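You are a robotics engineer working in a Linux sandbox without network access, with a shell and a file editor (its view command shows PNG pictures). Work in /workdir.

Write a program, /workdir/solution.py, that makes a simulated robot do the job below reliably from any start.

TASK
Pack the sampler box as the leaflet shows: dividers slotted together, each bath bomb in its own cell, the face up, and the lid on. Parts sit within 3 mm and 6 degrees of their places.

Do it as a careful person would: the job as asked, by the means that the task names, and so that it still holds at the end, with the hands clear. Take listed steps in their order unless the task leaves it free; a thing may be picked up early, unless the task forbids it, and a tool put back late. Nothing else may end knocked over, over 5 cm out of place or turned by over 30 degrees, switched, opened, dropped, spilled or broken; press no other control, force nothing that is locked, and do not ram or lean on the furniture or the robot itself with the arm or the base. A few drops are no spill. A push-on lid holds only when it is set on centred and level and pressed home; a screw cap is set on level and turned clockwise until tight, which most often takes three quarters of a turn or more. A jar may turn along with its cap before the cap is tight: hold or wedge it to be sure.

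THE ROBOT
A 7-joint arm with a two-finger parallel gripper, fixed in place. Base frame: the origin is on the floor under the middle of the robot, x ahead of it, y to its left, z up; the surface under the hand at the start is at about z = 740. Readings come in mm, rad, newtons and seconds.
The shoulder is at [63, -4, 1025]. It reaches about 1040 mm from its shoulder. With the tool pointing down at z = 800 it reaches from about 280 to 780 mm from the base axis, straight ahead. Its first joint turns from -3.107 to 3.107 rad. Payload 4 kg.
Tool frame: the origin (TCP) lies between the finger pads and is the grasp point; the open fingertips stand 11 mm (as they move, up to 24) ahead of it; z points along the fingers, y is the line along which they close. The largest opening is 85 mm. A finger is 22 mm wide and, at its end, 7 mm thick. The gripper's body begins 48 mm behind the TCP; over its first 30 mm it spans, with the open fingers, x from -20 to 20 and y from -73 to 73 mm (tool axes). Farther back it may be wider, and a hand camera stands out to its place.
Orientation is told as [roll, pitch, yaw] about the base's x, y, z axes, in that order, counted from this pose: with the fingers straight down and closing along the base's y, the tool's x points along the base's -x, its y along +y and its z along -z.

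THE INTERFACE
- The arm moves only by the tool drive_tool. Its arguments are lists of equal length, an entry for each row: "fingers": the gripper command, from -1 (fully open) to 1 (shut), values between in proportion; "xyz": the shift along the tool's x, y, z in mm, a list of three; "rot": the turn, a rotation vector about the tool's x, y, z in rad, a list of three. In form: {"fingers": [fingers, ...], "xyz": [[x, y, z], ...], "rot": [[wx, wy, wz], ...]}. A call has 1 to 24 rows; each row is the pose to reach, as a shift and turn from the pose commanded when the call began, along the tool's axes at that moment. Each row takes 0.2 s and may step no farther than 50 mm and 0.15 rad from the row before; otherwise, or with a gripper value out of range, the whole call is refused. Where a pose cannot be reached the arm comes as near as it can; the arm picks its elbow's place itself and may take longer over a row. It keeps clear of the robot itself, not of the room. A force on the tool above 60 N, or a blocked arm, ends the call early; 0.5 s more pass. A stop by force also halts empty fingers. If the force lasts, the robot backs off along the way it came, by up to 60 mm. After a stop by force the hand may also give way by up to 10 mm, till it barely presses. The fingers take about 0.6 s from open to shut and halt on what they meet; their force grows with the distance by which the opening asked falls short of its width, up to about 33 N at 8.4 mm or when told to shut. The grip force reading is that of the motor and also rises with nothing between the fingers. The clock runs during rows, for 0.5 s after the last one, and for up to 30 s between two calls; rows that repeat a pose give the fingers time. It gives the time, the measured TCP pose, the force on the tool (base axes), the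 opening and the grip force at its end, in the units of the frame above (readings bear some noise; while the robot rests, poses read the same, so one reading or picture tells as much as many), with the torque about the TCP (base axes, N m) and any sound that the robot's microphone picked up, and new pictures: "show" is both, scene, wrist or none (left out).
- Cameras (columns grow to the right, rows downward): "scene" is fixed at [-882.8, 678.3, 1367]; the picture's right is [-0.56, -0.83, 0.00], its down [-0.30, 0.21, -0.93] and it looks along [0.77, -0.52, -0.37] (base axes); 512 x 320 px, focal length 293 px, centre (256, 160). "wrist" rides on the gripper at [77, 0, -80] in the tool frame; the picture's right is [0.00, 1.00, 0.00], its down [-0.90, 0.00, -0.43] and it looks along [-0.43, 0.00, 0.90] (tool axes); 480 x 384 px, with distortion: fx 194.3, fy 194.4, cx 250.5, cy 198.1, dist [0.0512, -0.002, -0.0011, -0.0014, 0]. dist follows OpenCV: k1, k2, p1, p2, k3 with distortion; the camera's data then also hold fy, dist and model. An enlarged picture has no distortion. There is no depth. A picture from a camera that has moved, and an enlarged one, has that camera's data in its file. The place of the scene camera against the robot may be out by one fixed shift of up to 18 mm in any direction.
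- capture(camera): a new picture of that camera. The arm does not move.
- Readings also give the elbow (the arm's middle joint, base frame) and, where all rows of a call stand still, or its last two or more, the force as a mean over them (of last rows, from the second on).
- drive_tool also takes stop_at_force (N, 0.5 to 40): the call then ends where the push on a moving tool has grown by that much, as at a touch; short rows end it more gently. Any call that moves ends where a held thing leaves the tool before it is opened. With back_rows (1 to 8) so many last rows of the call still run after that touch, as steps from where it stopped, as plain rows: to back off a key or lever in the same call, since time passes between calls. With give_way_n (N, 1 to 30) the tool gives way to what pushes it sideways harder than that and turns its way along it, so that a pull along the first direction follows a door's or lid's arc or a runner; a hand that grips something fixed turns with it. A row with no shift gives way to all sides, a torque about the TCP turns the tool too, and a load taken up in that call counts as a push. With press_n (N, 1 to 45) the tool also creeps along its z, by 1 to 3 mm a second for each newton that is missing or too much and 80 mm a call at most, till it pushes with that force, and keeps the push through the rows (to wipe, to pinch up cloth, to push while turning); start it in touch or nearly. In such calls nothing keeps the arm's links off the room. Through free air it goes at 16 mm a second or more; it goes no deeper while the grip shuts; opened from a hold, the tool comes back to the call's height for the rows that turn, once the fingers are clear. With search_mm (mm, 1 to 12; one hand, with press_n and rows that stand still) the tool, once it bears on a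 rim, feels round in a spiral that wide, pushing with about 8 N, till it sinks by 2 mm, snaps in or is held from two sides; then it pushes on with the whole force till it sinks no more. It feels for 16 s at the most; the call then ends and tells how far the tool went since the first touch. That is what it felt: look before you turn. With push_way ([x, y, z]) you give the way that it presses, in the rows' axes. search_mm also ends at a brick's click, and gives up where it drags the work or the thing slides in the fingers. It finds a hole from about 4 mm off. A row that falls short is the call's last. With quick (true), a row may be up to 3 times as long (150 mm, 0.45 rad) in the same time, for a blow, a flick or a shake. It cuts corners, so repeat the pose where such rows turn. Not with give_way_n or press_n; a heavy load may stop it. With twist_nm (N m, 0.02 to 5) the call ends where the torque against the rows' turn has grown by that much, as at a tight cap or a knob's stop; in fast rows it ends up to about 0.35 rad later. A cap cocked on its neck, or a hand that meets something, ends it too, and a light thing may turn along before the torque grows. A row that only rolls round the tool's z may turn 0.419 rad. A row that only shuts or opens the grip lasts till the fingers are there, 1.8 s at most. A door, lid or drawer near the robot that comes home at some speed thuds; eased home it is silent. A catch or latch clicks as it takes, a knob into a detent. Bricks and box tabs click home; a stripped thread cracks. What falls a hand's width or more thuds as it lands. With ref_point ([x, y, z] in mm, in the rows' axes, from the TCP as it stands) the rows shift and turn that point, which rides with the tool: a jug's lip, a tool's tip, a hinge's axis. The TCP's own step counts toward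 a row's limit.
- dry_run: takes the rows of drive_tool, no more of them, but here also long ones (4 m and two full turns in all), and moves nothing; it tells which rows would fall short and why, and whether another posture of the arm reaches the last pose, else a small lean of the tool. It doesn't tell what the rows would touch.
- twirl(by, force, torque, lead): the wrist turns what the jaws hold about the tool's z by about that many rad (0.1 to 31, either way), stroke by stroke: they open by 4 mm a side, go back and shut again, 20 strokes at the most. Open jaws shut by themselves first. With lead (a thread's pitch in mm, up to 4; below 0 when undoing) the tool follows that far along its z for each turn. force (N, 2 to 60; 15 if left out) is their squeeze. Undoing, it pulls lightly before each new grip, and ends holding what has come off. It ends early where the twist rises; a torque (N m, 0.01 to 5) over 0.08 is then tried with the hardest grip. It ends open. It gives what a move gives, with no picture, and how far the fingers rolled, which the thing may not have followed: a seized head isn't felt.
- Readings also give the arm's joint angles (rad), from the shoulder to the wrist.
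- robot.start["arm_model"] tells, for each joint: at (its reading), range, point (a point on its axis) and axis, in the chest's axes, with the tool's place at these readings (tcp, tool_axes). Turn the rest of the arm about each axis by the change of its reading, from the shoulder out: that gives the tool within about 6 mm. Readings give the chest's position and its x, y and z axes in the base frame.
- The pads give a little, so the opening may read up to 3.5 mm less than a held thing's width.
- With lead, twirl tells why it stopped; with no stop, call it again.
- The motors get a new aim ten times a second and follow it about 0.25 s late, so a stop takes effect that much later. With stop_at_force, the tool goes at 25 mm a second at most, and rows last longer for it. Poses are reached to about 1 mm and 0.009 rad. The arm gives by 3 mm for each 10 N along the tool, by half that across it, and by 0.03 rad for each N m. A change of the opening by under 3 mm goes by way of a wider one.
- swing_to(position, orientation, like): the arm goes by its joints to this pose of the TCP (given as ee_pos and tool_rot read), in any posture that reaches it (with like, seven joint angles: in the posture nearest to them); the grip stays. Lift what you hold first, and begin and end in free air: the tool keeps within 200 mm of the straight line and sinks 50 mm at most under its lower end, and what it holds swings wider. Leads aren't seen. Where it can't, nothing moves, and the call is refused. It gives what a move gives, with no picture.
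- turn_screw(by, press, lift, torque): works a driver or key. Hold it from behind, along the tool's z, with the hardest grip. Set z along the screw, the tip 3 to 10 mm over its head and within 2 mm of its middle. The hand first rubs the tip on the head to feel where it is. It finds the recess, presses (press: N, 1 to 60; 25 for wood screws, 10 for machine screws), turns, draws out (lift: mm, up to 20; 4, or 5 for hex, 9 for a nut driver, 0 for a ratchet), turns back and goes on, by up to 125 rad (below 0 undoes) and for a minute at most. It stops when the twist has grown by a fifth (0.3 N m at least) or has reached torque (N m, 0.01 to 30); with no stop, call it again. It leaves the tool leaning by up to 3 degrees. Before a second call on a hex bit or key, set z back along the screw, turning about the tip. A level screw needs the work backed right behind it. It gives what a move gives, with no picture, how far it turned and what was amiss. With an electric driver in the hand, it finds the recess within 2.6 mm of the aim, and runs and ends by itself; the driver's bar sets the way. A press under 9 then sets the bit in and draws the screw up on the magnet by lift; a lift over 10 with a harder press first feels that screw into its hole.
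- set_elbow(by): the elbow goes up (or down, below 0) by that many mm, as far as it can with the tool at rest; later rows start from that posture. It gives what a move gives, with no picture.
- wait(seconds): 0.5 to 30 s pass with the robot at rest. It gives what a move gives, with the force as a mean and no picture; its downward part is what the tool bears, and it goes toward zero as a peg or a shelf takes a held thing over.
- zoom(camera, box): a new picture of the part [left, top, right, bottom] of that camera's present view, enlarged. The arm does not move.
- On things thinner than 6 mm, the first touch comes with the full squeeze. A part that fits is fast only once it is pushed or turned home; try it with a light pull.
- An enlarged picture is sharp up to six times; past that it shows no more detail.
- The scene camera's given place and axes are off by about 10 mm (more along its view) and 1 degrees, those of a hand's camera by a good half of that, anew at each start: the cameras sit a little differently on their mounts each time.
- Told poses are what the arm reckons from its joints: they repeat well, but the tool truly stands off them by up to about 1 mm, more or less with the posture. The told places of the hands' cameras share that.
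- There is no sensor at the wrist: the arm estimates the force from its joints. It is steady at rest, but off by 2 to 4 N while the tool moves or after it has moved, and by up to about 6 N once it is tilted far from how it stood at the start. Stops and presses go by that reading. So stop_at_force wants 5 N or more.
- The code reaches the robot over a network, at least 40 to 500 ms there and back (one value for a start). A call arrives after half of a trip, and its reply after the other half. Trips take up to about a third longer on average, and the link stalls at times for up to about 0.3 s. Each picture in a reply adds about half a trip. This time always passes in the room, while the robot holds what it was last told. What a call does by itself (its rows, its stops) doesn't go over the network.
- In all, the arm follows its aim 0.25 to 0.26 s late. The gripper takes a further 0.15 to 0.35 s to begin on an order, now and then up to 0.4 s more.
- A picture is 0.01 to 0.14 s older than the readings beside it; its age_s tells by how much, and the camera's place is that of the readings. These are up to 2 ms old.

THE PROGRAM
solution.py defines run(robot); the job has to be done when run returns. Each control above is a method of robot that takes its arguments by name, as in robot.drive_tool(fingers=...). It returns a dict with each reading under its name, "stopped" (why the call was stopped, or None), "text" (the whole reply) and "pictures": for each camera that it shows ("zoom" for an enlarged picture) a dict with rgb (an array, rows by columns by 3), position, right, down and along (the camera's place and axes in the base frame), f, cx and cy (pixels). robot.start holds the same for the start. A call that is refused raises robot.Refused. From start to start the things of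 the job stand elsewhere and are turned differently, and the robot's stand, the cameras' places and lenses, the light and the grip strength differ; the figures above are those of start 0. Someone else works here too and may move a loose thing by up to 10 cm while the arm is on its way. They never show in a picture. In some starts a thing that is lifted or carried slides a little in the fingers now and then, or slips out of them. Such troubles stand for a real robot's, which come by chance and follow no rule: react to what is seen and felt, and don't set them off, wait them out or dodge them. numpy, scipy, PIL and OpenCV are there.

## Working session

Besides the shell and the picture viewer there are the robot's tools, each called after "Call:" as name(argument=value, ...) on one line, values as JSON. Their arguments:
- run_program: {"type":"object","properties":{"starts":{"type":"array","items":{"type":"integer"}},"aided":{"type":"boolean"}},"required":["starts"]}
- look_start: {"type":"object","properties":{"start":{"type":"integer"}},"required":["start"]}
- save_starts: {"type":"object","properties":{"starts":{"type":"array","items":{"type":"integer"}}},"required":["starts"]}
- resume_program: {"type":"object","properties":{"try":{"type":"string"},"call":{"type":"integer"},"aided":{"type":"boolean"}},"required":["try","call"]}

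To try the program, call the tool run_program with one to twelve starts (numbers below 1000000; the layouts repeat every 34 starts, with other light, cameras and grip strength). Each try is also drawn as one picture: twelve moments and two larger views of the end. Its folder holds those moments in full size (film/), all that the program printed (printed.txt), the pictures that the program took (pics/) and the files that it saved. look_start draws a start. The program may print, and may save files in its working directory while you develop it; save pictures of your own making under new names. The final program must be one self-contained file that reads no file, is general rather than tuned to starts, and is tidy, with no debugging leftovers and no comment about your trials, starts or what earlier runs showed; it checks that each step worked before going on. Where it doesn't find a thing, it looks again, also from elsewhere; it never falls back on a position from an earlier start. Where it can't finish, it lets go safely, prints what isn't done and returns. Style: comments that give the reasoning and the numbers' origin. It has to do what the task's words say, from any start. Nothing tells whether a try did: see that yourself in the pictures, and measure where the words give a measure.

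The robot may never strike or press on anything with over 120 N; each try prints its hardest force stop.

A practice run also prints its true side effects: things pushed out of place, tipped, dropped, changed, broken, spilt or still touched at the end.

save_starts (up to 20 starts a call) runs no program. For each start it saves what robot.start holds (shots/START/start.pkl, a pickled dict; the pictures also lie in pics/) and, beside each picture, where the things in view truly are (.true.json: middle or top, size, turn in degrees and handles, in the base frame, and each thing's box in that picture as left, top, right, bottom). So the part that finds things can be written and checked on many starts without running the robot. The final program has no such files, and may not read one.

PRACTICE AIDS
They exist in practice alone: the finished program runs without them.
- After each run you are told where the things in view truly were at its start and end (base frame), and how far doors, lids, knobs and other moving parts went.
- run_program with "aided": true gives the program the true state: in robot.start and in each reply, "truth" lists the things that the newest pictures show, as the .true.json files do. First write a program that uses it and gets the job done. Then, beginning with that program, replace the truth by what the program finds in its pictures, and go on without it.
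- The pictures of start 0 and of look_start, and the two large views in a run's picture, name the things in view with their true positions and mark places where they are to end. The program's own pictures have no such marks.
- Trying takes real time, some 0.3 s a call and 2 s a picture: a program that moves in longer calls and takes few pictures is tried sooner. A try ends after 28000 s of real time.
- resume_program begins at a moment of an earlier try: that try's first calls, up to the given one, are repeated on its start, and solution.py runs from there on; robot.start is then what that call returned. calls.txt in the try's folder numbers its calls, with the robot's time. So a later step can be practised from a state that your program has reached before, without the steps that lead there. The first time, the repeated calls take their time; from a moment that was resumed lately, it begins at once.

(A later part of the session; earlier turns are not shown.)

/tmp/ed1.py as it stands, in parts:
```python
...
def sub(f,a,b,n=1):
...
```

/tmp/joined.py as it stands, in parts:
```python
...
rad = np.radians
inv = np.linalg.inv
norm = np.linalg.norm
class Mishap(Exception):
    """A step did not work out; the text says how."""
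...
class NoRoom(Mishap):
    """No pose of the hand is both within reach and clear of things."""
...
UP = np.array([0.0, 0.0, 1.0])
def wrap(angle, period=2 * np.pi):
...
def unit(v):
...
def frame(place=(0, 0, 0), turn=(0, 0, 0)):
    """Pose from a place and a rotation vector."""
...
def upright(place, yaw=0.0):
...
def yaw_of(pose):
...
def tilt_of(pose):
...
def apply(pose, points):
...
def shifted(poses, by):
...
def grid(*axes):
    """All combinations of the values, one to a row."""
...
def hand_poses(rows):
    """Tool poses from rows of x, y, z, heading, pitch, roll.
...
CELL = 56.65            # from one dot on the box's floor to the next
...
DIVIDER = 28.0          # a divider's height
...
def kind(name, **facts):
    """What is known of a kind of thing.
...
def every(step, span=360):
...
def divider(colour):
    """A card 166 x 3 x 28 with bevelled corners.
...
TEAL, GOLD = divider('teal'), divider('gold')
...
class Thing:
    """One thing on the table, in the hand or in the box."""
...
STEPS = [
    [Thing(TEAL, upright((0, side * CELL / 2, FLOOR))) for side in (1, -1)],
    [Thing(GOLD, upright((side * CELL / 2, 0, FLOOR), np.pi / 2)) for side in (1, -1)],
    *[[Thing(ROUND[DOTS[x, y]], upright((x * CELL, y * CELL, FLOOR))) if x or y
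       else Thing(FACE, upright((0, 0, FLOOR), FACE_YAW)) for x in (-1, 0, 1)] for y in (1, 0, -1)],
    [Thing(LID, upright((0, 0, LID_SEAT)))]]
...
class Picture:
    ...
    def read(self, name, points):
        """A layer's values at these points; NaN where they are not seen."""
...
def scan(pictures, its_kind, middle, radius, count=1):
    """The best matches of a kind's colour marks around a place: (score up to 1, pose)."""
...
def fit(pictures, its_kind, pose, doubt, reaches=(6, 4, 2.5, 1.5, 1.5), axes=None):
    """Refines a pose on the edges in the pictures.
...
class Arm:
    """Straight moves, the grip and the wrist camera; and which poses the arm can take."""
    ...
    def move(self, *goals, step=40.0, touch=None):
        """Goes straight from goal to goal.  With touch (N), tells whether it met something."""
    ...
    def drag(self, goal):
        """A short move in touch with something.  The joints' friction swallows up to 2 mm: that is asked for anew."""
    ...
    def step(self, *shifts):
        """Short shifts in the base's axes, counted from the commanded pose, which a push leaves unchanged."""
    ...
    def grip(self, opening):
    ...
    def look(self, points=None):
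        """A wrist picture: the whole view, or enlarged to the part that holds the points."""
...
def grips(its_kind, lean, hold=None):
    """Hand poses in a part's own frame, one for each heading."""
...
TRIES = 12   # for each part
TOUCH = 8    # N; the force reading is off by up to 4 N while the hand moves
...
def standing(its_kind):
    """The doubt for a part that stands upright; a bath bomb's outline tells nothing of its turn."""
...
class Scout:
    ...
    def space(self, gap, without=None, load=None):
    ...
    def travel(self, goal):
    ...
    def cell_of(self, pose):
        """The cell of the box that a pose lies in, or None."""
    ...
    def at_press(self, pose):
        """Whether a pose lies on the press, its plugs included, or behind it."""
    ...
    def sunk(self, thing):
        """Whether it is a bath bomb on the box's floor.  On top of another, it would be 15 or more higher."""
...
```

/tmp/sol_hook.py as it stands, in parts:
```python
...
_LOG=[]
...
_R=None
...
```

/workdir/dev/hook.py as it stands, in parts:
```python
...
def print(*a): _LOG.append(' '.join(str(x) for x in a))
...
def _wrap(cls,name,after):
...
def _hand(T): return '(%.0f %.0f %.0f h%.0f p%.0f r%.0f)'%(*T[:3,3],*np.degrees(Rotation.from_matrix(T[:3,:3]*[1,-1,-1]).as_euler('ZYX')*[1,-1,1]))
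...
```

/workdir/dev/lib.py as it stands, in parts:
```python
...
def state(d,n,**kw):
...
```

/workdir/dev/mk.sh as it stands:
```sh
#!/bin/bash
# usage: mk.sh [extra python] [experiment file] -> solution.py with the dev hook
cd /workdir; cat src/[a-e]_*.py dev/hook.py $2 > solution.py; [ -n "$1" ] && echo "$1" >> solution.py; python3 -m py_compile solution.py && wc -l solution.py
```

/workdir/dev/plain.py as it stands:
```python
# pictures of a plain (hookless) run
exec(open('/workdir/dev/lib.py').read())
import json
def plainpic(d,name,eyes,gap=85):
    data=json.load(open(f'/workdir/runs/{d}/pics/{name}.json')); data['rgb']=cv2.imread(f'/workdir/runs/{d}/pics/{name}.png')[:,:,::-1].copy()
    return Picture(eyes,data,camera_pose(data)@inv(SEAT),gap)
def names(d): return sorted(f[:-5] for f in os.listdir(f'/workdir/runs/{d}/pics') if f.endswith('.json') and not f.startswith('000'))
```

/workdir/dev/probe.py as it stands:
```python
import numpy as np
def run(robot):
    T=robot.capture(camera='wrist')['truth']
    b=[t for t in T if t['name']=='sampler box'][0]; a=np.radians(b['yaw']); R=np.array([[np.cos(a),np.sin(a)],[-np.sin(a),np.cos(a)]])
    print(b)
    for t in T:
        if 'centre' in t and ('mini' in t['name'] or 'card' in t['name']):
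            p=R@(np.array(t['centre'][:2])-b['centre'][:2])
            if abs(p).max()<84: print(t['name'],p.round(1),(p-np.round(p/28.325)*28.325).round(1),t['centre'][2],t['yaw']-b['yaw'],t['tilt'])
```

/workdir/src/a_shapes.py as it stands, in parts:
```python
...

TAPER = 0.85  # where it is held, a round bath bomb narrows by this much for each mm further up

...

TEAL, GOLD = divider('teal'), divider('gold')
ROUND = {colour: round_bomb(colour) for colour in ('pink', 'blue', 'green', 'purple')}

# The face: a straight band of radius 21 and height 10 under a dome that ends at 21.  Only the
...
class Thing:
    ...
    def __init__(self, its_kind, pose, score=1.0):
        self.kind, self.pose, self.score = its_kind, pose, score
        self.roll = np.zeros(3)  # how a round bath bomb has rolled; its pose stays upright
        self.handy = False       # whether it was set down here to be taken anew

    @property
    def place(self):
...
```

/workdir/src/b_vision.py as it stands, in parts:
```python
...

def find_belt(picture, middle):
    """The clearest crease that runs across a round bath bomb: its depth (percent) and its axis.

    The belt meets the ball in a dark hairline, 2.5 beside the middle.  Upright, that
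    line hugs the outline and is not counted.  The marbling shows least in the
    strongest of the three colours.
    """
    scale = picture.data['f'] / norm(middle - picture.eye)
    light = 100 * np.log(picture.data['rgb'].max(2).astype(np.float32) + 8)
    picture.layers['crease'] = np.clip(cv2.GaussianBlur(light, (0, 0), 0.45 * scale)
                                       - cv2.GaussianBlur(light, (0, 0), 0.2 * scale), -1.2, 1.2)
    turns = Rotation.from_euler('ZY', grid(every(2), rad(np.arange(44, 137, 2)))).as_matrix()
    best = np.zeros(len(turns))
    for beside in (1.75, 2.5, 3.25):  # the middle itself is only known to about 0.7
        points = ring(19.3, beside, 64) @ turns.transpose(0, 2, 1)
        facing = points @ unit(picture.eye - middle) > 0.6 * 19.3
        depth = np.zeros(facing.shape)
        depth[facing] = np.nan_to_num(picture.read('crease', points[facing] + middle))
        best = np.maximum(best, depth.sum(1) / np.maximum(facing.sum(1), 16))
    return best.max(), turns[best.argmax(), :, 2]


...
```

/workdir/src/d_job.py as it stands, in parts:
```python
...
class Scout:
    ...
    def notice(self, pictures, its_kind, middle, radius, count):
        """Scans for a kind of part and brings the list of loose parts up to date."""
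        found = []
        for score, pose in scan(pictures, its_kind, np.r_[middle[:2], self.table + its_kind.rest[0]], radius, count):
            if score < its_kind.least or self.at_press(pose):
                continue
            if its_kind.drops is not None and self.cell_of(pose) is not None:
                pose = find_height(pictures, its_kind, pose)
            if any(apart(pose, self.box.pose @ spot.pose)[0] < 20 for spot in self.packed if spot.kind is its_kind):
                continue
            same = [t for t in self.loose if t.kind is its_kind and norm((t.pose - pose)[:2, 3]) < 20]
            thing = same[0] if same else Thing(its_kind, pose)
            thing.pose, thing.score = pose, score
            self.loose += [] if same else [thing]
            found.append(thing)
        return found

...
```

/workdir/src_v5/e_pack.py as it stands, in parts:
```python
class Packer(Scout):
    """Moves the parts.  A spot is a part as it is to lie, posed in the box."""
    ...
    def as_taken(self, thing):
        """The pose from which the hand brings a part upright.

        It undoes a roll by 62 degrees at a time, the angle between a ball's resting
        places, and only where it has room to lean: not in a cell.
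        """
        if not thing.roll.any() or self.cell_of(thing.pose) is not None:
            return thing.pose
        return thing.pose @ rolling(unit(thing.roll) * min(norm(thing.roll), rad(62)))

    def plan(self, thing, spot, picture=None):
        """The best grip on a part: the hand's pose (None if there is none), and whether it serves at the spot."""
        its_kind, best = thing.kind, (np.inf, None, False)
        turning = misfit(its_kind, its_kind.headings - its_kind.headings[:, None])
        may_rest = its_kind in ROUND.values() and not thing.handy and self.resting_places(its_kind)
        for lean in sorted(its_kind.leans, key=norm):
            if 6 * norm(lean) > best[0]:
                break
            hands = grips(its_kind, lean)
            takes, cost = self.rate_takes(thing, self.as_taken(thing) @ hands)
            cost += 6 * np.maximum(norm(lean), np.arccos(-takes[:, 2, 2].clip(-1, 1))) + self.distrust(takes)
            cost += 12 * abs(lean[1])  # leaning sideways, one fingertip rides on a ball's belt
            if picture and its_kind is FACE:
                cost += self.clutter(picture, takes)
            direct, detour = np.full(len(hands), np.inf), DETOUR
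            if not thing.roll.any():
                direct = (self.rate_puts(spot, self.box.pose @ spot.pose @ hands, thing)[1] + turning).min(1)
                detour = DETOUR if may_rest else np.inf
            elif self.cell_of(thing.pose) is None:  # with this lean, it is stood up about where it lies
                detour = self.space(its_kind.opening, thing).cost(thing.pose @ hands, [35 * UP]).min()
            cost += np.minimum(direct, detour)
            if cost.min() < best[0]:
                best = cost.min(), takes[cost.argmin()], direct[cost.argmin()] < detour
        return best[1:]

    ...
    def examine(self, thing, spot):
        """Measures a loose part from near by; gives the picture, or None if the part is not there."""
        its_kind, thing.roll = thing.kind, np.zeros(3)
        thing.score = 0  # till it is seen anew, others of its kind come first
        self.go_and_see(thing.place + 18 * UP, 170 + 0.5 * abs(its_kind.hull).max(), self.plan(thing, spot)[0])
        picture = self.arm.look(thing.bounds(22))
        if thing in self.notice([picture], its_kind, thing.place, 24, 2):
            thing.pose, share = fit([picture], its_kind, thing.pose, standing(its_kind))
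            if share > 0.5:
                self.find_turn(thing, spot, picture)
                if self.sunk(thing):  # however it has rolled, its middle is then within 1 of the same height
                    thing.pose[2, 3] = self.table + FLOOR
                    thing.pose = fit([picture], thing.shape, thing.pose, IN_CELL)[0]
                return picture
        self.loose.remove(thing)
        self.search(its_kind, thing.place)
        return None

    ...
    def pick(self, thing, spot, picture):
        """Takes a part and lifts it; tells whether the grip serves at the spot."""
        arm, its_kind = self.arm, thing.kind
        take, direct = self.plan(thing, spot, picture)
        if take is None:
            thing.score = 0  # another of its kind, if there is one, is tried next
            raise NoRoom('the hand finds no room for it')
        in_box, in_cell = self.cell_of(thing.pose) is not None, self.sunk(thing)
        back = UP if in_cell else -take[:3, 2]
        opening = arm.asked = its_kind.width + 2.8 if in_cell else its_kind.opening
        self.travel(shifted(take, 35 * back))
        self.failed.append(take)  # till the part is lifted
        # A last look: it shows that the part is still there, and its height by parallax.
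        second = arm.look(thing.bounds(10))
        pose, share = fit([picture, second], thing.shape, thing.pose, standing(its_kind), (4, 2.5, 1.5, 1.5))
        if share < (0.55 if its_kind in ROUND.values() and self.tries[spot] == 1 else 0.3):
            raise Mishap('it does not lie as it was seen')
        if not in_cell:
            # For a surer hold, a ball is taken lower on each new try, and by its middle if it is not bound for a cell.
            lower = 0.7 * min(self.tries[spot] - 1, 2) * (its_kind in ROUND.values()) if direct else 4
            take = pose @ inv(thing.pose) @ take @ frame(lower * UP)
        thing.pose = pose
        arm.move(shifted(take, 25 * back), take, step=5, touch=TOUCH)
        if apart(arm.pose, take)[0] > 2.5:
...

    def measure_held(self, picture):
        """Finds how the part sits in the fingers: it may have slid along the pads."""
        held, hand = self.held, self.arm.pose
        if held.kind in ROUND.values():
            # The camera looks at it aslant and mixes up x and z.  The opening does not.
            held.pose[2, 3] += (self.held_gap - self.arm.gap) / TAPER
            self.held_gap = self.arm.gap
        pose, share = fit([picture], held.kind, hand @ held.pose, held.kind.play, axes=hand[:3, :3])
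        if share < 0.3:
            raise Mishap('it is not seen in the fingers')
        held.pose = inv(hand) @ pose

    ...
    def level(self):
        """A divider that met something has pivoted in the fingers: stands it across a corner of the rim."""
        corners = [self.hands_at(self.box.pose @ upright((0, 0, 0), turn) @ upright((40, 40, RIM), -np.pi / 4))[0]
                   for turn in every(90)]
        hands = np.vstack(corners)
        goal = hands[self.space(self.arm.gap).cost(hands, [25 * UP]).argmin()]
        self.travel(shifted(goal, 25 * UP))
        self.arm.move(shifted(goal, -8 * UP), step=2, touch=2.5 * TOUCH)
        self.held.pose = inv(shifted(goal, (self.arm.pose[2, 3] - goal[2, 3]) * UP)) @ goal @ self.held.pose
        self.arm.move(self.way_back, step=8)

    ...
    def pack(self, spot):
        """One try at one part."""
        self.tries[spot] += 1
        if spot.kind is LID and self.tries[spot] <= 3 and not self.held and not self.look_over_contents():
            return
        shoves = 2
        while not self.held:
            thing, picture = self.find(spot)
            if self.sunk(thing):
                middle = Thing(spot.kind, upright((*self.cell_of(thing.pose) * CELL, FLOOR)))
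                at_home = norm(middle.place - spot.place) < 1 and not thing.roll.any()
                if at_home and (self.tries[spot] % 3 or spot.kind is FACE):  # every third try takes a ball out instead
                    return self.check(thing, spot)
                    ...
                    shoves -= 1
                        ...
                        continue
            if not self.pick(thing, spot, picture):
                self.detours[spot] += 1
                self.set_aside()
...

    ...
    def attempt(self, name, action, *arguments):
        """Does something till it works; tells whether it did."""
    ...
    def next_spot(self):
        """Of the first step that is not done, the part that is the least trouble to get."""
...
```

```bash
cd /workdir; cat > /tmp/e3.py <<'E'
exec(open('/tmp/ed1.py').read()); E='/workdir/src/e_pack.py'
sub(A,"""        self.handy = False       # whether it was set down here to be taken anew
""","""        self.handy = False       # whether it was set down here to be taken anew
        self.cramped = False     # whether the hand cannot lean over it far enough to stand it up
""")
sub(E,"""        places, and only where it has room to lean: not in a cell.
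        \"\"\"
        if not thing.roll.any() or self.cell_of(thing.pose) is not None:
""","""        places, and only where it has room to lean: not in a cell, nor at the edge of reach.
        \"\"\"
        if not thing.roll.any() or thing.cramped:
""")
sub(E,"            elif self.cell_of(thing.pose) is None:  # with this lean","            elif not thing.cramped:  # with this lean")
sub(E,"""        take, direct = self.plan(thing, spot, picture)
        if take is None:
            thing.score = 0  # another of its kind, if there is one, is tried next
            raise NoRoom('the hand finds no room for it')
        in_box, in_cell = self.cell_of(thing.pose) is not None, self.sunk(thing)
""","""        in_box, in_cell = self.cell_of(thing.pose) is not None, self.sunk(thing)
        for thing.cramped in (in_box, True):
            take, direct = self.plan(thing, spot, picture)
            if take is not None:
                break
        else:
            thing.score = 0  # another of its kind, if there is one, is tried next
            raise NoRoom('the hand finds no room for it')
""")
E
python3 /tmp/e3.py; cat dev/hook.py; cat dev/ls.py
```

```text
# ======== dev hook ========
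import pickle, time as _time, traceback, builtins
_LOG=[]
def print(*a): _LOG.append(' '.join(str(x) for x in a))
def _show(pose): return '(%.1f %.1f %.1f|%.1f t%.1f)'%(*pose[:3,3],np.degrees(yaw_of(pose)),np.degrees(tilt_of(pose)))
class _Rec:
    def __init__(s,r):
        s._r=r; s.start=r.start; s.Refused=r.Refused; s.n=0; s.log=[('start',{},r.start)]; s.truth=r.start.get('truth',[]); s.clock=0; s.box=None
    def __getattr__(s,name):
        def call(**kw):
            s.n+=1
            r=getattr(s._r,name)(**kw); s.log.append((name,kw,r)); s.clock=r.get('clock',s.clock)
            if r.get('pictures'): s.truth=r.get('truth',[])
            snd=[(k,v) for k,v in r.items() if 'sound' in k or 'hear' in k or 'reach' in k]
            if name!='set_elbow' and (r.get('stopped') or snd): print('      [%d] %s'%(s.n,(r.get('stopped') or '')[:60]),snd or '',r.get('ee_pos'),r.get('force'),r.get('finger_gap'))
            return r
        return call
_R=None
_NAMES={'box':'sampler box','lid':'sampler lid','face':'mini face bath bomb','leaflet':'sampler leaflet'}
def _true(k,pose):
    n=_NAMES.get(k.name.split()[0],'card divider' if 'divider' in k.name else 'mini bath bomb')
    T=[t for t in _R.truth if t['name']==n]
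    if not T: return ''
    c=apply(pose,UP*{'sampler box':23,'sampler lid':21.5,'card divider':14,'mini bath bomb':18}.get(n,10.5)); t=min(T,key=lambda t:norm(c-t['centre']))
    return 'err %s yaw %s tilt %s'%((c-t['centre']).round(1),t.get('yaw'),t.get('tilt'))
_fit=fit
def fit(pictures,k,pose,doubt,*a,**kw):
    p,sh=_fit(pictures,k,pose,doubt,*a,**kw)
    if VERBOSE: print('    [%d] %s fit %s %s moved %s share %.2f %s'%(_R.n,traceback.extract_stack()[-2].name,k.name,_show(p),(inv(pose)@p)[:3,3].round(1),sh,_true(k,p)))
    return p,sh
def _wrap(cls,name,after):
    f=getattr(cls,name)
    def g(s,*a,**k):
        r=f(s,*a,**k); after(s,r,*a); return r
    setattr(cls,name,g)
def _hand(T): return '(%.0f %.0f %.0f h%.0f p%.0f r%.0f)'%(*T[:3,3],*np.degrees(Rotation.from_matrix(T[:3,:3]*[1,-1,-1]).as_euler('ZYX')*[1,-1,1]))
_wrap(Packer,'get_bearings',lambda s,r:print('bearings t=%.0f mount'%_R.clock,s.eyes.mount[:3,3].round(1),'box',_show(s.box.pose),'leaflet',s.leaflet and _show(s.leaflet.pose),[(t.kind.name[:4],round(t.score,2),*t.place[:2].round().astype(int).tolist()) for t in s.loose]))
_wrap(Packer,'pick',lambda s,r,*a:print('  [%d] picked'%_R.n,'' if r else 'DETOUR',s.held.kind.name,_hand(s.arm.pose),'gap',s.arm.gap,'q3 %.2f'%s.arm.reply['joint angles'][2]))
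def _mb(s,r,*a):
    if r:
        o=getattr(_R,'box',None); _R.box=s.box.pose
        if o is not None and apart(o,s.box.pose)[0]>1.2: print('  box moved',(inv(o)@s.box.pose)[:2,3].round(1),round(np.degrees(yaw_of(inv(o)@s.box.pose)),1))
_wrap(Packer,'measure_box',_mb)
_wrap(Packer,'press',lambda s,r,*a:print('  pressed %.1f'%r))
_wrap(Packer,'pack',lambda s,r,*a:print('[%d] t=%.0f PACKED'%(_R.n,_R.clock),a[0].kind.name))

def _error(s,r,spot,pose):
    off=inv(s.box.pose@spot.pose)@pose
    print('  off',spot.kind.name,np.round(spot.place[:2]/CELL).astype(int),off[:3,3].round(1),'yaw %.1f'%np.degrees(wrap(yaw_of(off),np.pi)),'E%.2f'%r,_true(spot.kind,s.box.pose@spot.pose))
_wrap(Packer,'error',_error)
_wrap(Packer,'nudge',lambda s,r,*a:EXPERIMENT or print('  [%d] nudged'%_R.n,_hand(inv(s.box.pose)@s.arm.pose),'gap',s.arm.gap))
_wrap(Packer,'look_over_contents',lambda s,r:print('  [%d] contents'%_R.n,r))
_fb=find_belt
def find_belt(pic,m):
    r=_fb(pic,m); print('    [%d] belt fit %.2f'%(_R.n,r[0]),r[1].round(2),_true(ROUND['pink'],frame(m-17*UP))); return r
_wrap(Packer,'find_roll',lambda s,r,t,*a:t.roll.any() and print('  [%d] ROLL'%_R.n,np.degrees(t.roll).round(),_true(t.kind,t.pose)))
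_ft=find_top
def find_top(*a):
    r=_ft(*a); print('    [%d] top fit %.2f tilt %.0f'%(_R.n,r[0],np.degrees(np.arccos(min(r[1][2],1))))); return r
_lg=Packer.let_go
def _let_go(s,*o):
    h=inv(s.box.pose)@s.arm.pose; t=h@s.held.pose
    print('  [%d] let go'%_R.n,_hand(h),'part',_show(t),'gap',s.arm.gap); return _lg(s,*o)
Packer.let_go=_let_go
import io
_KINDS=[BOX,EMPTY_BOX,LEAFLET,TEAL,GOLD,FACE,LID,*ROUND.values(),*sum(STEPS,[])]
class _P(pickle.Pickler):
    def persistent_id(s,o):
        if o is _R: return -1
        if o is _R.Refused: return -2
        if o is Mishap: return -3
        for i,k in enumerate(_KINDS):
            if o is k: return i
class _U(pickle.Unpickler):
    def persistent_load(s,i): return [_R,_R.Refused,Mishap][-1-i] if i<0 else _KINDS[i]
    def find_class(s,m,n): return globals()[n] if n in ('Packer','Arm','Eyes','Thing','Picture') else super().find_class(m,n)
_STATES={}
def _save(p):
    import sys,types
    m=sys.modules.setdefault(Packer.__module__,types.ModuleType(Packer.__module__))
    for c in (Packer,Arm,Eyes,Thing,Picture): setattr(m,c.__name__,c)
    b=io.BytesIO(); _P(b).dump(p); _STATES[_R.n]=b.getvalue()
def _before(cls,name):
    f=getattr(cls,name)
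    def g(s,*a,**k):
        _save(s); return f(s,*a,**k)
    setattr(cls,name,g)
_before(Packer,'pack'); _before(Packer,'put')
_wrap(Packer,'get_bearings',lambda s,r:_save(s))
RESUME=None; EXPERIMENT=None; VERBOSE=True
_run=run
def run(robot):
    global _R
    _R=_Rec(robot); t0=_time.process_time()
    try:
        if RESUME or EXPERIMENT:
            if RESUME:
                import glob
                S=pickle.load(open(sorted(glob.glob('/workdir/runs/%s*'%RESUME[0]),key=len)[0]+'/states.pkl','rb'))
                p=_U(io.BytesIO(S[RESUME[1]])).load(); _R.n=RESUME[1]; _R.log*=RESUME[1]+1
            else:
                p=Packer(_R); p.get_bearings()
            (EXPERIMENT or Packer.finish)(p)
        else: _run(_R)
    except Exception: print(traceback.format_exc()[-1500:])
    print('calls',_R.n,'pictures',sum(1 for l in _R.log if l[2].get('pictures')),'clock',_R.clock,'cpu %.0f'%(_time.process_time()-t0))
    open('log.txt','w').write('\n'.join(_LOG)+'\n')
    if not EXPERIMENT: builtins.print('nudges',sum(' nudged ' in l for l in _LOG),'detours',sum('DETOUR' in l for l in _LOG),'rolls',sum('ROLL' in l for l in _LOG),'final',' '.join([l.split(' E')[1][:4] for l in _LOG if l.startswith('  off')][-10:]))
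    builtins.print("\n".join([l[:170] for l in _LOG if (EXPERIMENT and " fit " not in l and "stopped in" not in l) or not l.startswith((" ","[","bearings"))][-(70 if EXPERIMENT else 6):]))
    for l in _R.log:
        for p in (l[2].get('pictures') or {}).values():
            if l[0]!='start' : p['rgb']=cv2.imencode('.png',p['rgb'])[1]
    pickle.dump(_R.log,open('log.pkl','wb')); pickle.dump(_STATES,open('states.pkl','wb'))
import sys,pickle,glob,numpy as np
d=sorted(glob.glob(f'/workdir/runs/{sys.argv[1]}*'))[0]; L=pickle.load(open(d+'/log.pkl','rb'))
for n in range(int(sys.argv[2]),min(int(sys.argv[3])+1,len(L))):
    name,kw,r=L[n]
    extra={k:v for k,v in kw.items() if k not in('fingers','xyz','rot')}
    print(n,name,len(kw.get('xyz',[])),'ask %.0f'%((1-kw['fingers'][-1])*42.5) if 'fingers' in kw else '',np.round(kw['xyz'][-1],1).tolist() if 'xyz' in kw else '',extra or '','|',r.get('clock'),r.get('ee_pos'),r.get('tool_rot'),'F',r.get('force'),'T',r.get('torque'),'gap',r.get('finger_gap'),r.get('grip_force'),(r.get('stopped') or '')[:40])
```

```bash
cd /workdir; for d in 035_start10 037_start31 043_start44 043_start55 048_start68; do echo "== $d"; grep -v " fit " runs/$d/log.txt | grep -B3 -A3 -E "^(gold divider|lid|face bath bomb): it slipped" | cut -c1-200; done; cat dev/slips.py | head -30
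```

```text
== 035_start10
  off purple bath bomb [1 0] [0.1 1.4 0.1] yaw -0.0 E0.47 err [-0.3 -1.8 -0.4] yaw 77.0 tilt 0
  [337] contents True
      [344] stopped in row 5: the held thing left the tool; the commande  [843.0, 185.3, 815.6] [-0.4, 0.4, -0.8] 0.0
lid: it slipped out of the fingers
  off green bath bomb [1 1] [0.3 1.5 0. ] yaw 0.0 E0.52 err [ 0.7 -0.4 -0.4] yaw -161.0 tilt 0
  off pink bath bomb [-1  1] [-0.5  0.2  0.1] yaw -0.0 E0.18 err [-1.3 -1.2 -0.4] yaw -168.0 tilt 0
  off blue bath bomb [0 1] [-1.6  0.9  0.1] yaw 0.0 E0.60 err [-0.3  0.2 -0.4] yaw -142.0 tilt 0
== 037_start31
  pressed -0.2
  off gold divider [0 0] [-0.2 -1.4  1. ] yaw -0.5 E0.46 err [ 0.1  0.5 -0.1] yaw -60.0 tilt 0
[88] t=186 PACKED gold divider
gold divider: it slipped out of the fingers
      [96] stopped in row 1: the held thing left the tool; the commande  [735.2, -70.6, 816.6] [-0.1, -1.5, 0.3] 0.0
gold divider: it slipped out of the fingers
  [117] picked  gold divider (736 -70 818 h-44 p-0 r-0) gap 2.7 q3 0.22
  [121] let go (-28 1 43 h-90 p-0 r-0) part (-27.5 0.2 3.8|89.9 t0.1) gap 2.7
      [125] stopped in row 14: the force on the tool changed by as much   [584.3, 187.7, 795.8] [1.1, -2.5, 3.0] 0.0
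== 043_start44
  off green bath bomb [-1 -1] [ 0.1  0.4 -0. ] yaw -0.0 E0.15 err [ 1.3  0.6 -0.1] yaw 14.0 tilt 0
  [329] contents True
      [336] stopped in row 5: the held thing left the tool; the commande  [847.1, 189.4, 816.8] [1.4, 1.4, -1.8] 0.0
lid: it slipped out of the fingers
  off green bath bomb [1 1] [ 0.7 -1.   0.1] yaw -0.0 E0.40 err [-0.3  0.5 -0.1] yaw -162.0 tilt 0
  off pink bath bomb [-1  1] [-0.  -0.1  0. ] yaw 0.0 E0.03 err [ 0.5  0.8 -0.1] yaw -76.0 tilt 0
  off blue bath bomb [0 1] [-0.2  0.   0.1] yaw -0.0 E0.07 err [ 1.1  0.7 -0.1] yaw -142.0 tilt 0
== 043_start55
[245] t=488 PACKED purple bath bomb
  [252] picked  face bath bomb (405 638 782 h49 p6 r0) gap 41.6 q3 -0.07
      [253] stopped in row 7: the held thing left the tool; the commande  [451.7, 558.9, 829.9] [2.0, 0.0, -1.1] 30.8
face bath bomb: it slipped out of the fingers
  [262] picked  face bath bomb (404 636 782 h31 p6 r0) gap 41.2 q3 0.02
  [266] let go (-2 -2 56 h44 p6 r0) part (-0.0 0.5 25.8|59.1 t0.4) gap 39.6
  off face bath bomb [0 0] [-0.7  1.5 -0.1] yaw 2.4 E0.54 err [ 2.   0.  -0.8] yaw -6.0 tilt 0
== 048_start68
[70] t=145 PACKED teal divider
      [75] stopped in row 9: the force on the tool changed by as much a  [654.7, 5.9, 783.3] [0.4, -0.2, 2.2] 17.9
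      [77] stopped in row 6: the held thing left the tool; the commande  [655.4, 6.2, 819.3] [-0.5, -0.7, 0.2] 0.0
gold divider: it slipped out of the fingers
  [88] picked  gold divider (633 -18 818 h134 p0 r0) gap 2.7 q3 -0.09
      [92] stopped in row 18: the force on the tool changed by as much   [524.1, 249.6, 782.1] [0.1, -1.1, 1.9] 2.7
  [92] let go (29 0 43 h90 p0 r0) part (28.7 -0.1 3.7|89.8 t0.1) gap 2.7
import pickle,glob,numpy as np,re
for d in sorted(glob.glob('/workdir/runs/0[2-9][0-9]_*')):
    try: L=pickle.load(open(d+'/log.pkl','rb'))
    except Exception: continue
    try: T=open(d+'/log.txt').read()
    except: T=''
    seen=set()
    for n,(name,kw,r) in enumerate(L):
        if id(r) in seen: continue
        seen.add(id(r))
        if 'left the tool' in (r.get('stopped') or ''):
            prev=[l[2] for l in L[:n] if 'ee_pos' in l[2]]
            if len(prev)<2: continue
            pk=re.findall(r'\[(\d+)\] picked (.*)',T); pk=[p for p in pk if int(p[0])<=n]
            print(d[-14:],n,r['stopped'][11:18],'from',prev[-1]['ee_pos'],'to',r['ee_pos'],'gaps',prev[-2]['finger_gap'],prev[-1]['finger_gap'],prev[-1]['grip_force'],(pk[-1][0],pk[-1][1][:14]) if pk else '')
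```

```bash
cd /workdir; sed -i 's/_KINDS=\[BOX,EMPTY_BOX,LEAFLET,TEAL,GOLD,FACE,LID,\*ROUND.values(),\*sum(STEPS,\[\])\]/_KINDS=[BOX,EMPTY_BOX,LEAFLET,TEAL,GOLD,FACE,LID,*ROUND.values(),*sum(STEPS,[]),PRESS,*globals().get("FALLEN",{}).values()]/' dev/hook.py; sed -i 's/\*ROUND.values(),\*sum(STEPS,\[\])\]/*ROUND.values(),*sum(STEPS,[]),PRESS,*globals().get("FALLEN",{}).values()]/' dev/lib.py; grep -n "_KINDS=" dev/hook.py; grep -n "K=" dev/lib.py; dev/mk.sh "TRIES=5"
```

```text
68:_KINDS=[BOX,EMPTY_BOX,LEAFLET,TEAL,GOLD,FACE,LID,*ROUND.values(),*sum(STEPS,[]),PRESS,*globals().get("FALLEN",{}).values()]
39:    K=[BOX,EMPTY_BOX,LEAFLET,TEAL,GOLD,FACE,LID,*ROUND.values(),*sum(STEPS,[]),PRESS,*globals().get("FALLEN",{}).values()]
1974 solution.py
```

Call:
run_program(starts=[106,113], aided=true)

```text
start 106: the program ran to its end; ended at 980 s after 488 calls; force stops 0; side effects: none; picture: runs/055_start106/film.png
truly, at the start (base frame, mm): sampler box middle [665.0, 374.0, 763.0], turned -121.0 degrees; card divider middle [698.0, 29.0, 758.0], turned -42.0 degrees; card divider middle [720.0, 53.0, 758.0], turned -42.0 degrees; card divider middle [742.0, 78.0, 758.0], turned -42.0 degrees; card divider middle [764.0, 102.0, 758.0], turned -42.0 degrees; mini bath bomb middle [578.0, 163.0, 758.0], turned 129.0 degrees; mini bath bomb middle [376.0, 310.0, 758.0], turned -86.0 degrees; mini bath bomb middle [518.0, 724.0, 758.0], turned -154.0 degrees; mini bath bomb middle [184.0, 548.0, 758.0], turned 26.0 degrees; mini face bath bomb middle [487.0, 571.0, 755.0], turned -161.0 degrees; mini bath bomb middle [431.0, 531.0, 762.0], turned 120.0 degrees; mini bath bomb middle [411.0, 405.0, 762.0], turned 107.0 degrees; mini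 bath bomb middle [460.0, 324.0, 758.0], turned -141.0 degrees; mini bath bomb middle [500.0, 256.0, 758.0], turned -44.0 degrees; sampler lid middle [847.0, 194.0, 765.0], turned -42.0 degrees; bath bomb pan middle [402.0, 523.0, 745.0], turned -45.0 degrees
truly, at the end (base frame, mm): sampler box middle [664.0, 365.0, 763.0], turned -121.0 degrees; sampler lid middle [663.0, 365.0, 789.0], turned -31.0 degrees; bath bomb pan middle [402.0, 523.0, 745.0], turned -45.0 degrees; sampler leaflet middle [843.0, 540.0, 873.0], turned -47.0 degrees; divider pan middle [796.0, 137.0, 747.0], turned -42.0 degrees
nudges 4 detours 4 rolls 5 final 0.36 0.41 0.14 0.27 0.09 0.49 0.48 0.20 0.36 0.00
blue bath bomb: it does not lie as it was seen
blue bath bomb: it slid in the fingers
blue bath bomb: it slipped out of the fingers
green bath bomb: it slipped out of the fingers
The box is packed.
calls 488 pictures 161 clock 979.2 cpu 117

start 113: the program ran to its end; ended at 1025 s after 552 calls; force stops 0; side effects: none; picture: runs/055_start113/film.png
truly, at the start (base frame, mm): sampler box middle [575.0, 413.0, 763.0], turned 58.0 degrees; card divider middle [663.0, 76.0, 758.0], turned -45.0 degrees; card divider middle [686.0, 99.0, 758.0], turned -45.0 degrees; card divider middle [709.0, 122.0, 758.0], turned -45.0 degrees; card divider middle [733.0, 146.0, 758.0], turned -45.0 degrees; mini bath bomb middle [398.0, 620.0, 762.0], turned 119.0 degrees; mini bath bomb middle [354.0, 532.0, 762.0], turned -95.0 degrees; mini bath bomb middle [438.0, 774.0, 758.0], turned -172.0 degrees; mini bath bomb middle [426.0, 347.0, 758.0], turned 7.0 degrees; mini face bath bomb middle [219.0, 678.0, 751.0], turned 63.0 degrees; mini bath bomb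 middle [500.0, 696.0, 758.0], turned 139.0 degrees; mini bath bomb middle [435.0, 253.0, 758.0], turned -86.0 degrees; mini bath bomb middle [386.0, 460.0, 762.0], turned 113.0 degrees; mini bath bomb middle [333.0, 659.0, 762.0], turned -150.0 degrees; sampler lid middle [820.0, 233.0, 765.0], turned -45.0 degrees; bath bomb pan middle [360.0, 554.0, 745.0], turned -46.0 degrees
truly, at the end (base frame, mm): sampler box middle [572.0, 413.0, 763.0], turned 57.0 degrees; sampler lid middle [573.0, 413.0, 789.0], turned -33.0 degrees; bath bomb pan middle [360.0, 554.0, 745.0], turned -46.0 degrees; sampler leaflet middle [804.0, 559.0, 873.0], turned -41.0 degrees; divider pan middle [765.0, 178.0, 747.0], turned -45.0 degrees
nudges 4 detours 8 rolls 8 final 0.30 0.53 0.30 0.54 0.38 0.20 0.55 0.38 0.17 0.00
blue bath bomb: it slipped out of the fingers
blue bath bomb: it slipped out of the fingers
pink bath bomb: it slipped out of the fingers
pink bath bomb: it slipped out of the fingers
The box is packed.
calls 552 pictures 182 clock 1025.2 cpu 126
```

```bash
cd /workdir; uptime; ls -la --time-style=full-iso runs/055_start106/calls.txt runs/055_start113/calls.txt runs/054_start135/calls.txt runs/054_start102/calls.txt runs/052*/calls.txt runs/053*/calls.txt solution.py dev/probe.py; grep -v " fit " runs/055_start113/log.txt | grep -B4 -A1 -E "it slipped" | cut -c1-170
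```

```text
 02:17:03 up 18:48,  0 users,  load average: 0.07, 0.19, 0.24
-rw-r--r-- 1 agent agent    522 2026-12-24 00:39:30.925393894 +0000 dev/probe.py
-rw-r--r-- 1 agent agent   6821 1970-01-01 00:00:00.000000000 +0000 runs/052_start79/calls.txt
-rw-r--r-- 1 agent agent   9342 1970-01-01 00:00:00.000000000 +0000 runs/053_start83/calls.txt
-rw-r--r-- 1 agent agent   8064 1970-01-01 00:00:00.000000000 +0000 runs/054_start102/calls.txt
-rw-r--r-- 1 agent agent   6878 1970-01-01 00:00:00.000000000 +0000 runs/054_start135/calls.txt
-rw-r--r-- 1 agent agent  10155 1970-01-01 00:00:00.000000000 +0000 runs/055_start106/calls.txt
-rw-r--r-- 1 agent agent  11512 1970-01-01 00:00:00.000000000 +0000 runs/055_start113/calls.txt
-rw-r--r-- 1 agent agent 102493 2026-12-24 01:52:48.168872158 +0000 solution.py
  off green bath bomb [1 1] [0.8 0.2 0. ] yaw 0.0 E0.28 err [-1.6 -2.3 -0.5] yaw -13.0 tilt 0
[128] t=239 PACKED green bath bomb
  [137] let go (-62 183 50 h-0 p0 r-0) part (-61.8 183.3 5.9|0.0 t0.2) gap 33.1
blue bath bomb: it slid in the fingers
blue bath bomb: it slipped out of the fingers
      [148] stopped in row 1: the held thing left the tool; the commande  [384.6, 461.1, 802.4] [-1.3, 1.2, 1.0] 27.1
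--
  box moved [-2.2  0.9] 0.2
  off pink bath bomb [-1  1] [-0.2 -0.7 -0.1] yaw 0.0 E0.23 err [-2.5 -0.3 -0.5] yaw 165.0 tilt 0
[190] t=343 PACKED pink bath bomb
      [198] stopped in row 3: the held thing left the tool; the commande  [423.8, 346.3, 798.2] [-1.3, -0.4, -1.5] 26.9
purple bath bomb: it slipped out of the fingers
  [208] picked  purple bath bomb (424 347 798 h102 p0 r0) gap 35.6 q3 -0.20
--
  off purple bath bomb [1 0] [-0.3  0.6  0. ] yaw 0.0 E0.22 err [-0.9 -1.2 -0.5] yaw 138.0 tilt 0
[280] t=495 PACKED purple bath bomb
  [288] picked  blue bath bomb (353 530 802 h73 p-0 r-0) gap 35.2 q3 -0.07
      [289] stopped in row 7: the held thing left the tool; the commande  [403.8, 502.6, 845.4] [0.2, -0.8, -0.5] 26.9
blue bath bomb: it slipped out of the fingers
  [296] ROLL [-11. -50.   0.] err [-2.2 -2.4  0.7] yaw -79.0 tilt 59
--
  [339] let go (-27 255 41 h-30 p34 r0) part (-15.4 248.8 6.0|45.3 t0.3) gap 36.3
  [347] ROLL [ 41. -31.   0.] err [-2.3 -0.8  0.4] yaw 150.0 tilt 67
  [353] picked DETOUR blue bath bomb (359 513 793 h102 p36 r8) gap 36.8 q3 -0.30
      [354] stopped in row 7: the held thing left the tool; the commande  [364.9, 501.9, 839.4] [0.4, -0.2, 0.4] 27.1
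blue bath bomb: it slipped out of the fingers
  [362] ROLL [-12. -36.   0.] err [-2.  -1.  -0.1] yaw -139.0 tilt 59
--
  [420] let go (0 -56 51 h-90 p-0 r0) part (-0.1 -57.5 7.9|-120.0 t0.2) gap 35.6
  off blue bath bomb [ 0 -1] [-1.6 -0.8  0. ] yaw 0.0 E0.60 err [-1.4  1.  -0.5] yaw 55.0 tilt 0
[427] t=802 PACKED blue bath bomb
      [435] stopped in row 3: the held thing left the tool; the commande  [331.9, 654.5, 801.9] [-1.3, 1.7, 0.8] 27.6
pink bath bomb: it slipped out of the fingers
  [443] ROLL [ 49. -50.   0.] err [-1.  -0.3  0.5] yaw -163.0 tilt 74
  [449] picked DETOUR pink bath bomb (337 619 795 h-62 p-32 r16) gap 38.4 q3 -0.13
  [453] let go (-25 253 42 h-30 p28 r0) part (-15.5 247.9 5.5|90.0 t0.3) gap 38.4
  [464] picked  pink bath bomb (349 527 801 h88 p5 r-0) gap 36.1 q3 -0.28
      [465] stopped in row 8: the held thing left the tool; the commande  [447.2, 493.6, 849.1] [1.6, -0.8, -0.1] 29.7
pink bath bomb: it slipped out of the fingers
  [476] picked  pink bath bomb (341 527 800 h72 p5 r-0) gap 36.8 q3 -0.06
```

```bash
cd /workdir; cp -r src src_v6; cat src/[a-e]_*.py > plain_v6.py; cat > /tmp/e4.py <<'E'
exec(open('/tmp/ed1.py').read()); E='/workdir/src/e_pack.py'
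sub(A,'''TAPER = 0.85 ''','''def fallen(colour, slots):
    """A divider that lies about flat, counted from its middle.  slots: the heights at which it has them."""
    along = np.linspace(-70, 70, 13)
    return kind(
        colour + ' divider', least=0.6, rest=(15, 15), yaws=every(2, 180),
        marks=[(colour, grid(along, [-9, 9], [0]), 1), (colour, grid(along, [-25, 25], [0]), -1),
               (colour, grid([-105, 105], [-9, 9], [0]), -0.3)],
        slots=grid([-CELL / 2, CELL / 2], [0], slots), headings=every(180), leans=rad(grid(range(0, 26, 5), [0])),
        hold=(0, 0), width=DIVIDER, opening=35, squeeze=22)


TAPER = 0.85 ''')
sub(A,"""TEAL, GOLD = divider('teal'), divider('gold')
""","""TEAL, GOLD = divider('teal'), divider('gold')
FALLEN = {'teal divider': fallen('teal', range(17, 26)), 'gold divider': fallen('gold', range(3, 12))}
""")
sub(B,'''def find_belt(picture, middle):''','''def fit_fallen(picture, its_kind, pose):
    """The pose of a divider that has fallen over, and the fit's share.  Its length tells how high it lies."""
    ray, middle = picture.eye - pose[:3, 3], frame(DIVIDER / 2 * UP)
    starts = [shifted(pose, ray * height / ray[2]) @ frame(turn=(roll, 0, 0)) @ inv(middle)
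              for height, roll in grid([-10, 0, 15, 30], rad([70, 110]))]
    pose, share = max((fit([picture], its_kind, start, (10, 10, 10, 0.3, 0.05, 0.05), (7, 4, 2.5, 1.5, 1.5))
                       for start in starts), key=lambda result: result[1])
    # The slots tell which edge is the upper one.
    poses = pose, pose @ middle @ frame(turn=(np.pi, 0, 0)) @ inv(middle)
    slots = np.array([apply(p, FALLEN[its_kind.name].slots) for p in poses])
    return poses[np.nan_to_num(picture.read(its_kind.colour, slots), nan=1).sum(1).argmin()], share


def find_belt(picture, middle):''')
sub(D,'''        found = []
        for score, pose in scan(pictures, its_kind, np.r_[middle[:2], self.table + its_kind.rest[0]], radius, count):
            if score < its_kind.least or self.at_press(pose):
                continue
''','''        shapes, found = [its_kind], []
        if its_kind.name in FALLEN and len(pictures) == 1:  # in the survey's slanting views, all seem to lie flat
            shapes.append(FALLEN[its_kind.name])
        for score, pose in [match for shape in shapes for match in scan(
                pictures, shape, np.r_[middle[:2], self.table + shape.rest[0]], radius, count) if match[0] > shape.least]:
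            if self.at_press(pose):
                continue
''')
sub(E,'''            thing.pose, share = fit([picture], its_kind, thing.pose, standing(its_kind))
            if share > 0.5:
''','''            rough = thing.pose
            thing.pose, share = fit([picture], its_kind, rough, standing(its_kind))
            if its_kind.name in FALLEN and share < 0.7:
                pose, better = fit_fallen(picture, its_kind, rough)
                if better > max(share + 0.2, 0.6):
                    thing.pose = pose
                    return picture
            if share > 0.5:
''')
sub(E,'''    def measure_held(self, picture):''','''    def over_fallen(self, thing, opening, aside=0):
        """The hand's pose with the fingertips at the middle of a fallen divider, or a little aside."""
        shape = FALLEN[thing.kind.name]
        middle = upright(apply(thing.pose, DIVIDER / 2 * UP) + aside, yaw_of(thing.pose))
        hands = middle @ np.vstack([grips(shape, lean) for lean in shape.leans])
        cost = self.space(opening, thing).cost(shifted(hands, 3 * UP), [25 * UP]) + 20 * np.arccos(-hands[:, 2, 2])
        if cost.min() == np.inf:
            raise NoRoom('it has fallen over where the hand finds no room')
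        self.arm.asked = opening
        return hands[cost.argmin()]

    def drag_fallen(self, thing):
        """In the rack, a fallen divider lies askew and too near its neighbours for a finger.

        Drags it onto the blocks of the nearest free slot; tells whether there was need to.
        """
        arm, middle = self.arm, apply(thing.pose, DIVIDER / 2 * UP)
        ways = [old.pose[:3, 1] * (old.pose[:3, 1] @ (old.place - middle)) for old in self.vacated
                if old.kind.name in FALLEN and norm(old.place - middle) < 45]
        way = min(ways, key=norm, default=np.zeros(3))
        if norm(way) < 3:
            return False
        start = self.over_fallen(thing, 0, 4 * unit(way))
        self.travel(shifted(start, 25 * UP))
        arm.move(shifted(start, 8 * UP), shifted(start, -8 * UP), step=2, touch=6)
        arm.drag(shifted(arm.pose, way))
        arm.step(4 * UP, 10 * UP, 25 * UP)
        return True

    def raise_fallen(self, thing):
        """Takes a fallen divider by its long edges, and turns it in the fingers till they pinch it flat.

        With the fingers pointing 25 degrees upward it stands on the lower pad, and
        topples onto that pad when they open.  The edge that it stood on stays foremost.
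        """
        arm, shape = self.arm, FALLEN[thing.kind.name]
        take = self.over_fallen(thing, shape.opening)
        self.travel(shifted(take, 25 * UP))
        if arm.move(shifted(take, -6 * UP), step=2, touch=6):
            arm.move(shifted(arm.pose, 1.5 * UP))  # closing, the fingertips reach 1 further
        arm.grip(shape.squeeze)
        if not arm.holding:
            arm.grip(shape.opening)
            raise Mishap('it has fallen over, and the fingers missed its edges')
        self.loose.remove(thing)
        self.held, self.way_back, arm.carrying = Thing(thing.kind, inv(arm.pose) @ thing.pose), None, True
        side, azimuth = -np.sign(self.held.pose[1, 2]), arm.azimuth(self.box.place)
        arm.move(shifted(arm.pose, thing.kind.lift * UP), step=8)
        # The hand swings about the wrist, well above and before the leaflet.
        wrist = apply(upright((*arm.shoulder[:2], self.table), azimuth), np.array([410, 0, 430]))
        swing = hand_poses(grid(*wrist[:, None], [azimuth - side * np.pi / 2], [0], side * rad(np.arange(0, 116, 23))))
        swing = shifted(swing, arm.hand * swing[:, :3, 2])
        self.travel(swing[0])
        arm.move(*swing[1:])
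        arm.grip(DIVIDER + 5)
        arm.grip(0)
        arm.move(*swing[-2::-1])
        if not arm.holding:
            raise Mishap('it fell out of the fingers as it was turned')
        self.held.pose, arm.carrying = inv(grips(thing.kind, np.zeros(2))[0]), True
        self.level()

    def measure_held(self, picture):''')
sub(E,'''        """A divider that met something has pivoted in the fingers: stands it across a corner of the rim."""''',
'''        """For a divider that sits askew in the fingers: stands it across a corner of the rim, and takes it anew."""''')
sub(E,'''        self.arm.move(shifted(goal, -8 * UP), step=2, touch=2.5 * TOUCH)
        self.held.pose =''','''        self.arm.move(shifted(goal, -3 * UP), step=2, touch=TOUCH)
        self.arm.grip(7)
        self.arm.grip(0)
        self.arm.carrying = True
        self.held.pose =''')
sub(E,'''            if not self.pick(thing, spot, picture):
''','''            if tilt_of(thing.pose) > rad(10):
                if shoves and self.drag_fallen(thing):
                    shoves -= 1
                else:
                    self.raise_fallen(thing)
            elif not self.pick(thing, spot, picture):
''')
E
python3 /tmp/e4.py
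cat > dev/x13.py <<'E'

# stress test: dividers are let fall just after the lift
_put=Packer.put; _drops=Counter(); _rng=np.random.default_rng(); _WHICH=list(_rng.permutation(sum(STEPS[:2],[]))[:2])
def _drop(s,spot):
    if spot in _WHICH and _drops[spot]<1:
        _drops[spot]+=1; arm=s.arm
        side=_rng.choice([-1,1])*_rng.uniform(1.2,3.5)
        arm.move(arm.pose@frame((0,side,-_rng.uniform(0,6))))
        arm.grip(6.5); arm.grip(0); s.way_back=None
        print('DROPPED',spot.kind.name,round(side,1),'[%d]'%_R.n)
        raise Mishap('it slipped out of the fingers')
    return _put(s,spot)
Packer.put=_drop
def _cards(pose):
    T=[t for t in _R.truth if t['name']=='card divider']; c=apply(pose,14*UP)
    if not T: return ''
    t=min(T,key=lambda t:norm(c-t['centre'])); return 'err %s z %.0f yaw %.1f/%s tilt %.0f/%s'%((c-t['centre']).round(1),t['centre'][2],np.degrees(wrap(yaw_of(pose),np.pi)),t['yaw'],np.degrees(tilt_of(pose)),t['tilt'])
_ff=fit_fallen
def fit_fallen(*a):
    global VERBOSE
    VERBOSE=False; r=_ff(*a); VERBOSE=True; print('FALLEN [%d] %.2f'%(_R.n,r[1]),_cards(r[0])); return r
_wrap(Packer,'drag_fallen',lambda s,r,*a:r and print('DRAGGED [%d]'%_R.n))
_wrap(Packer,'raise_fallen',lambda s,r,*a:print('RAISED [%d]'%_R.n,s.arm.gap))
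_grip=Arm.grip
def _g(s,o):
    _grip(s,o)
    if traceback.extract_stack()[-2].name in ('raise_fallen','level'):
        print('  grip [%d]'%_R.n,o,s.gap,_hand(s.pose),np.round(s.reply['joint angles'],1))
        if SEE and o==0: r=s.reply; s.look(); s.reply=r
Arm.grip=_g; SEE=True
def _finish(s):
    t=_R.n
    while s.next_spot().kind.drops is None and _R.n<230:
        if not s.attempt(s.next_spot().kind.name,s.pack,s.next_spot()): break
    builtins.print('packed',len(s.packed)); builtins.print('\n'.join(l[:110] for l in _LOG if not l.startswith((' ','[','bear'))))
    _LOG.extend(['']*6)
Packer.finish=_finish; TRIES=4
E
cat > /tmp/t16.py <<'E'
exec(open('/workdir/dev/plain.py').read())
p=state('055_start113',60)
d='054_start113'
for n,r,c in (('076_wrist',170,(690,103)),('079_zoom',24,(690,103)),('083_zoom',24,(694,107)),('067_zoom',24,(686,99))):
    pic=plainpic(d,n,p.eyes,0)
    a=scan([pic],TEAL,np.r_[c,744.],r,3); b=scan([pic],FALLEN['teal divider'],np.r_[c,755.],r,3)
    print(n,[(round(s,2),q[:2,3].round().tolist()) for s,q in a],[(round(s,2),q[:2,3].round().tolist()) for s,q in b])
    if r<30:
        t=time.time(); q,sh=fit_fallen(pic,TEAL,b[0][1]); print('  ',sh,apply(q,14*UP).round(1),np.degrees(tilt_of(q)),q[:3,2].round(2),time.time()-t, 'standing',[fit([pic],TEAL,x[0][1],standing(TEAL))[1] for x in (a,b)])
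import re
S=[float(m) for f in glob.glob('/workdir/runs/04[38]*/log.txt') for m in re.findall(r'examine fit \w+ divider.*share ([\d.]+)',open(f).read())]
print(len(S),np.percentile(S,[0,2,5,25,50]))
E
python3 /tmp/t16.py
```

```text
076_wrist [(0.79, [693.0, 106.0]), (0.41, [810.0, 211.0]), (0.36, [750.0, 166.0])] [(0.95, [693.0, 106.0]), (0.84, [678.0, 121.0]), (0.82, [708.0, 94.0])]
079_zoom [(0.77, [693.0, 106.0]), (0.17, [675.0, 85.0]), (0.14, [714.0, 115.0])] [(0.95, [693.0, 106.0]), (0.84, [678.0, 121.0]), (0.84, [708.0, 91.0])]
   0.9710144927536232 [693.6 106.4 754.5] 92.61239080684722 [ 0.7   0.71 -0.05] 0.10866236686706543 standing [0.0, 0.0]
083_zoom [(0.76, [697.0, 104.0]), (0.16, [679.0, 92.0]), (0.13, [700.0, 131.0])] [(0.95, [694.0, 107.0]), (0.84, [706.0, 92.0]), (0.84, [679.0, 119.0])]
   0.9705882352941176 [693.6 106.8 754.3] 92.91111735368337 [ 0.7   0.71 -0.05] 0.11202263832092285 standing [0.0, 0.0]
067_zoom [(0.7, [683.0, 99.0]), (0.15, [701.0, 117.0]), (0.15, [668.0, 78.0])] [(0.4, [680.0, 90.0]), (0.35, [695.0, 75.0]), (0.33, [662.0, 108.0])]
   0.45588235294117646 [676.1  90.1 764.8] 120.79267045336465 [-0.6  -0.61 -0.51] 0.1084907054901123 standing [np.float64(0.9855072463768116), 0.0]
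97 [0.84   0.8492 0.87   0.91   0.99  ]
```

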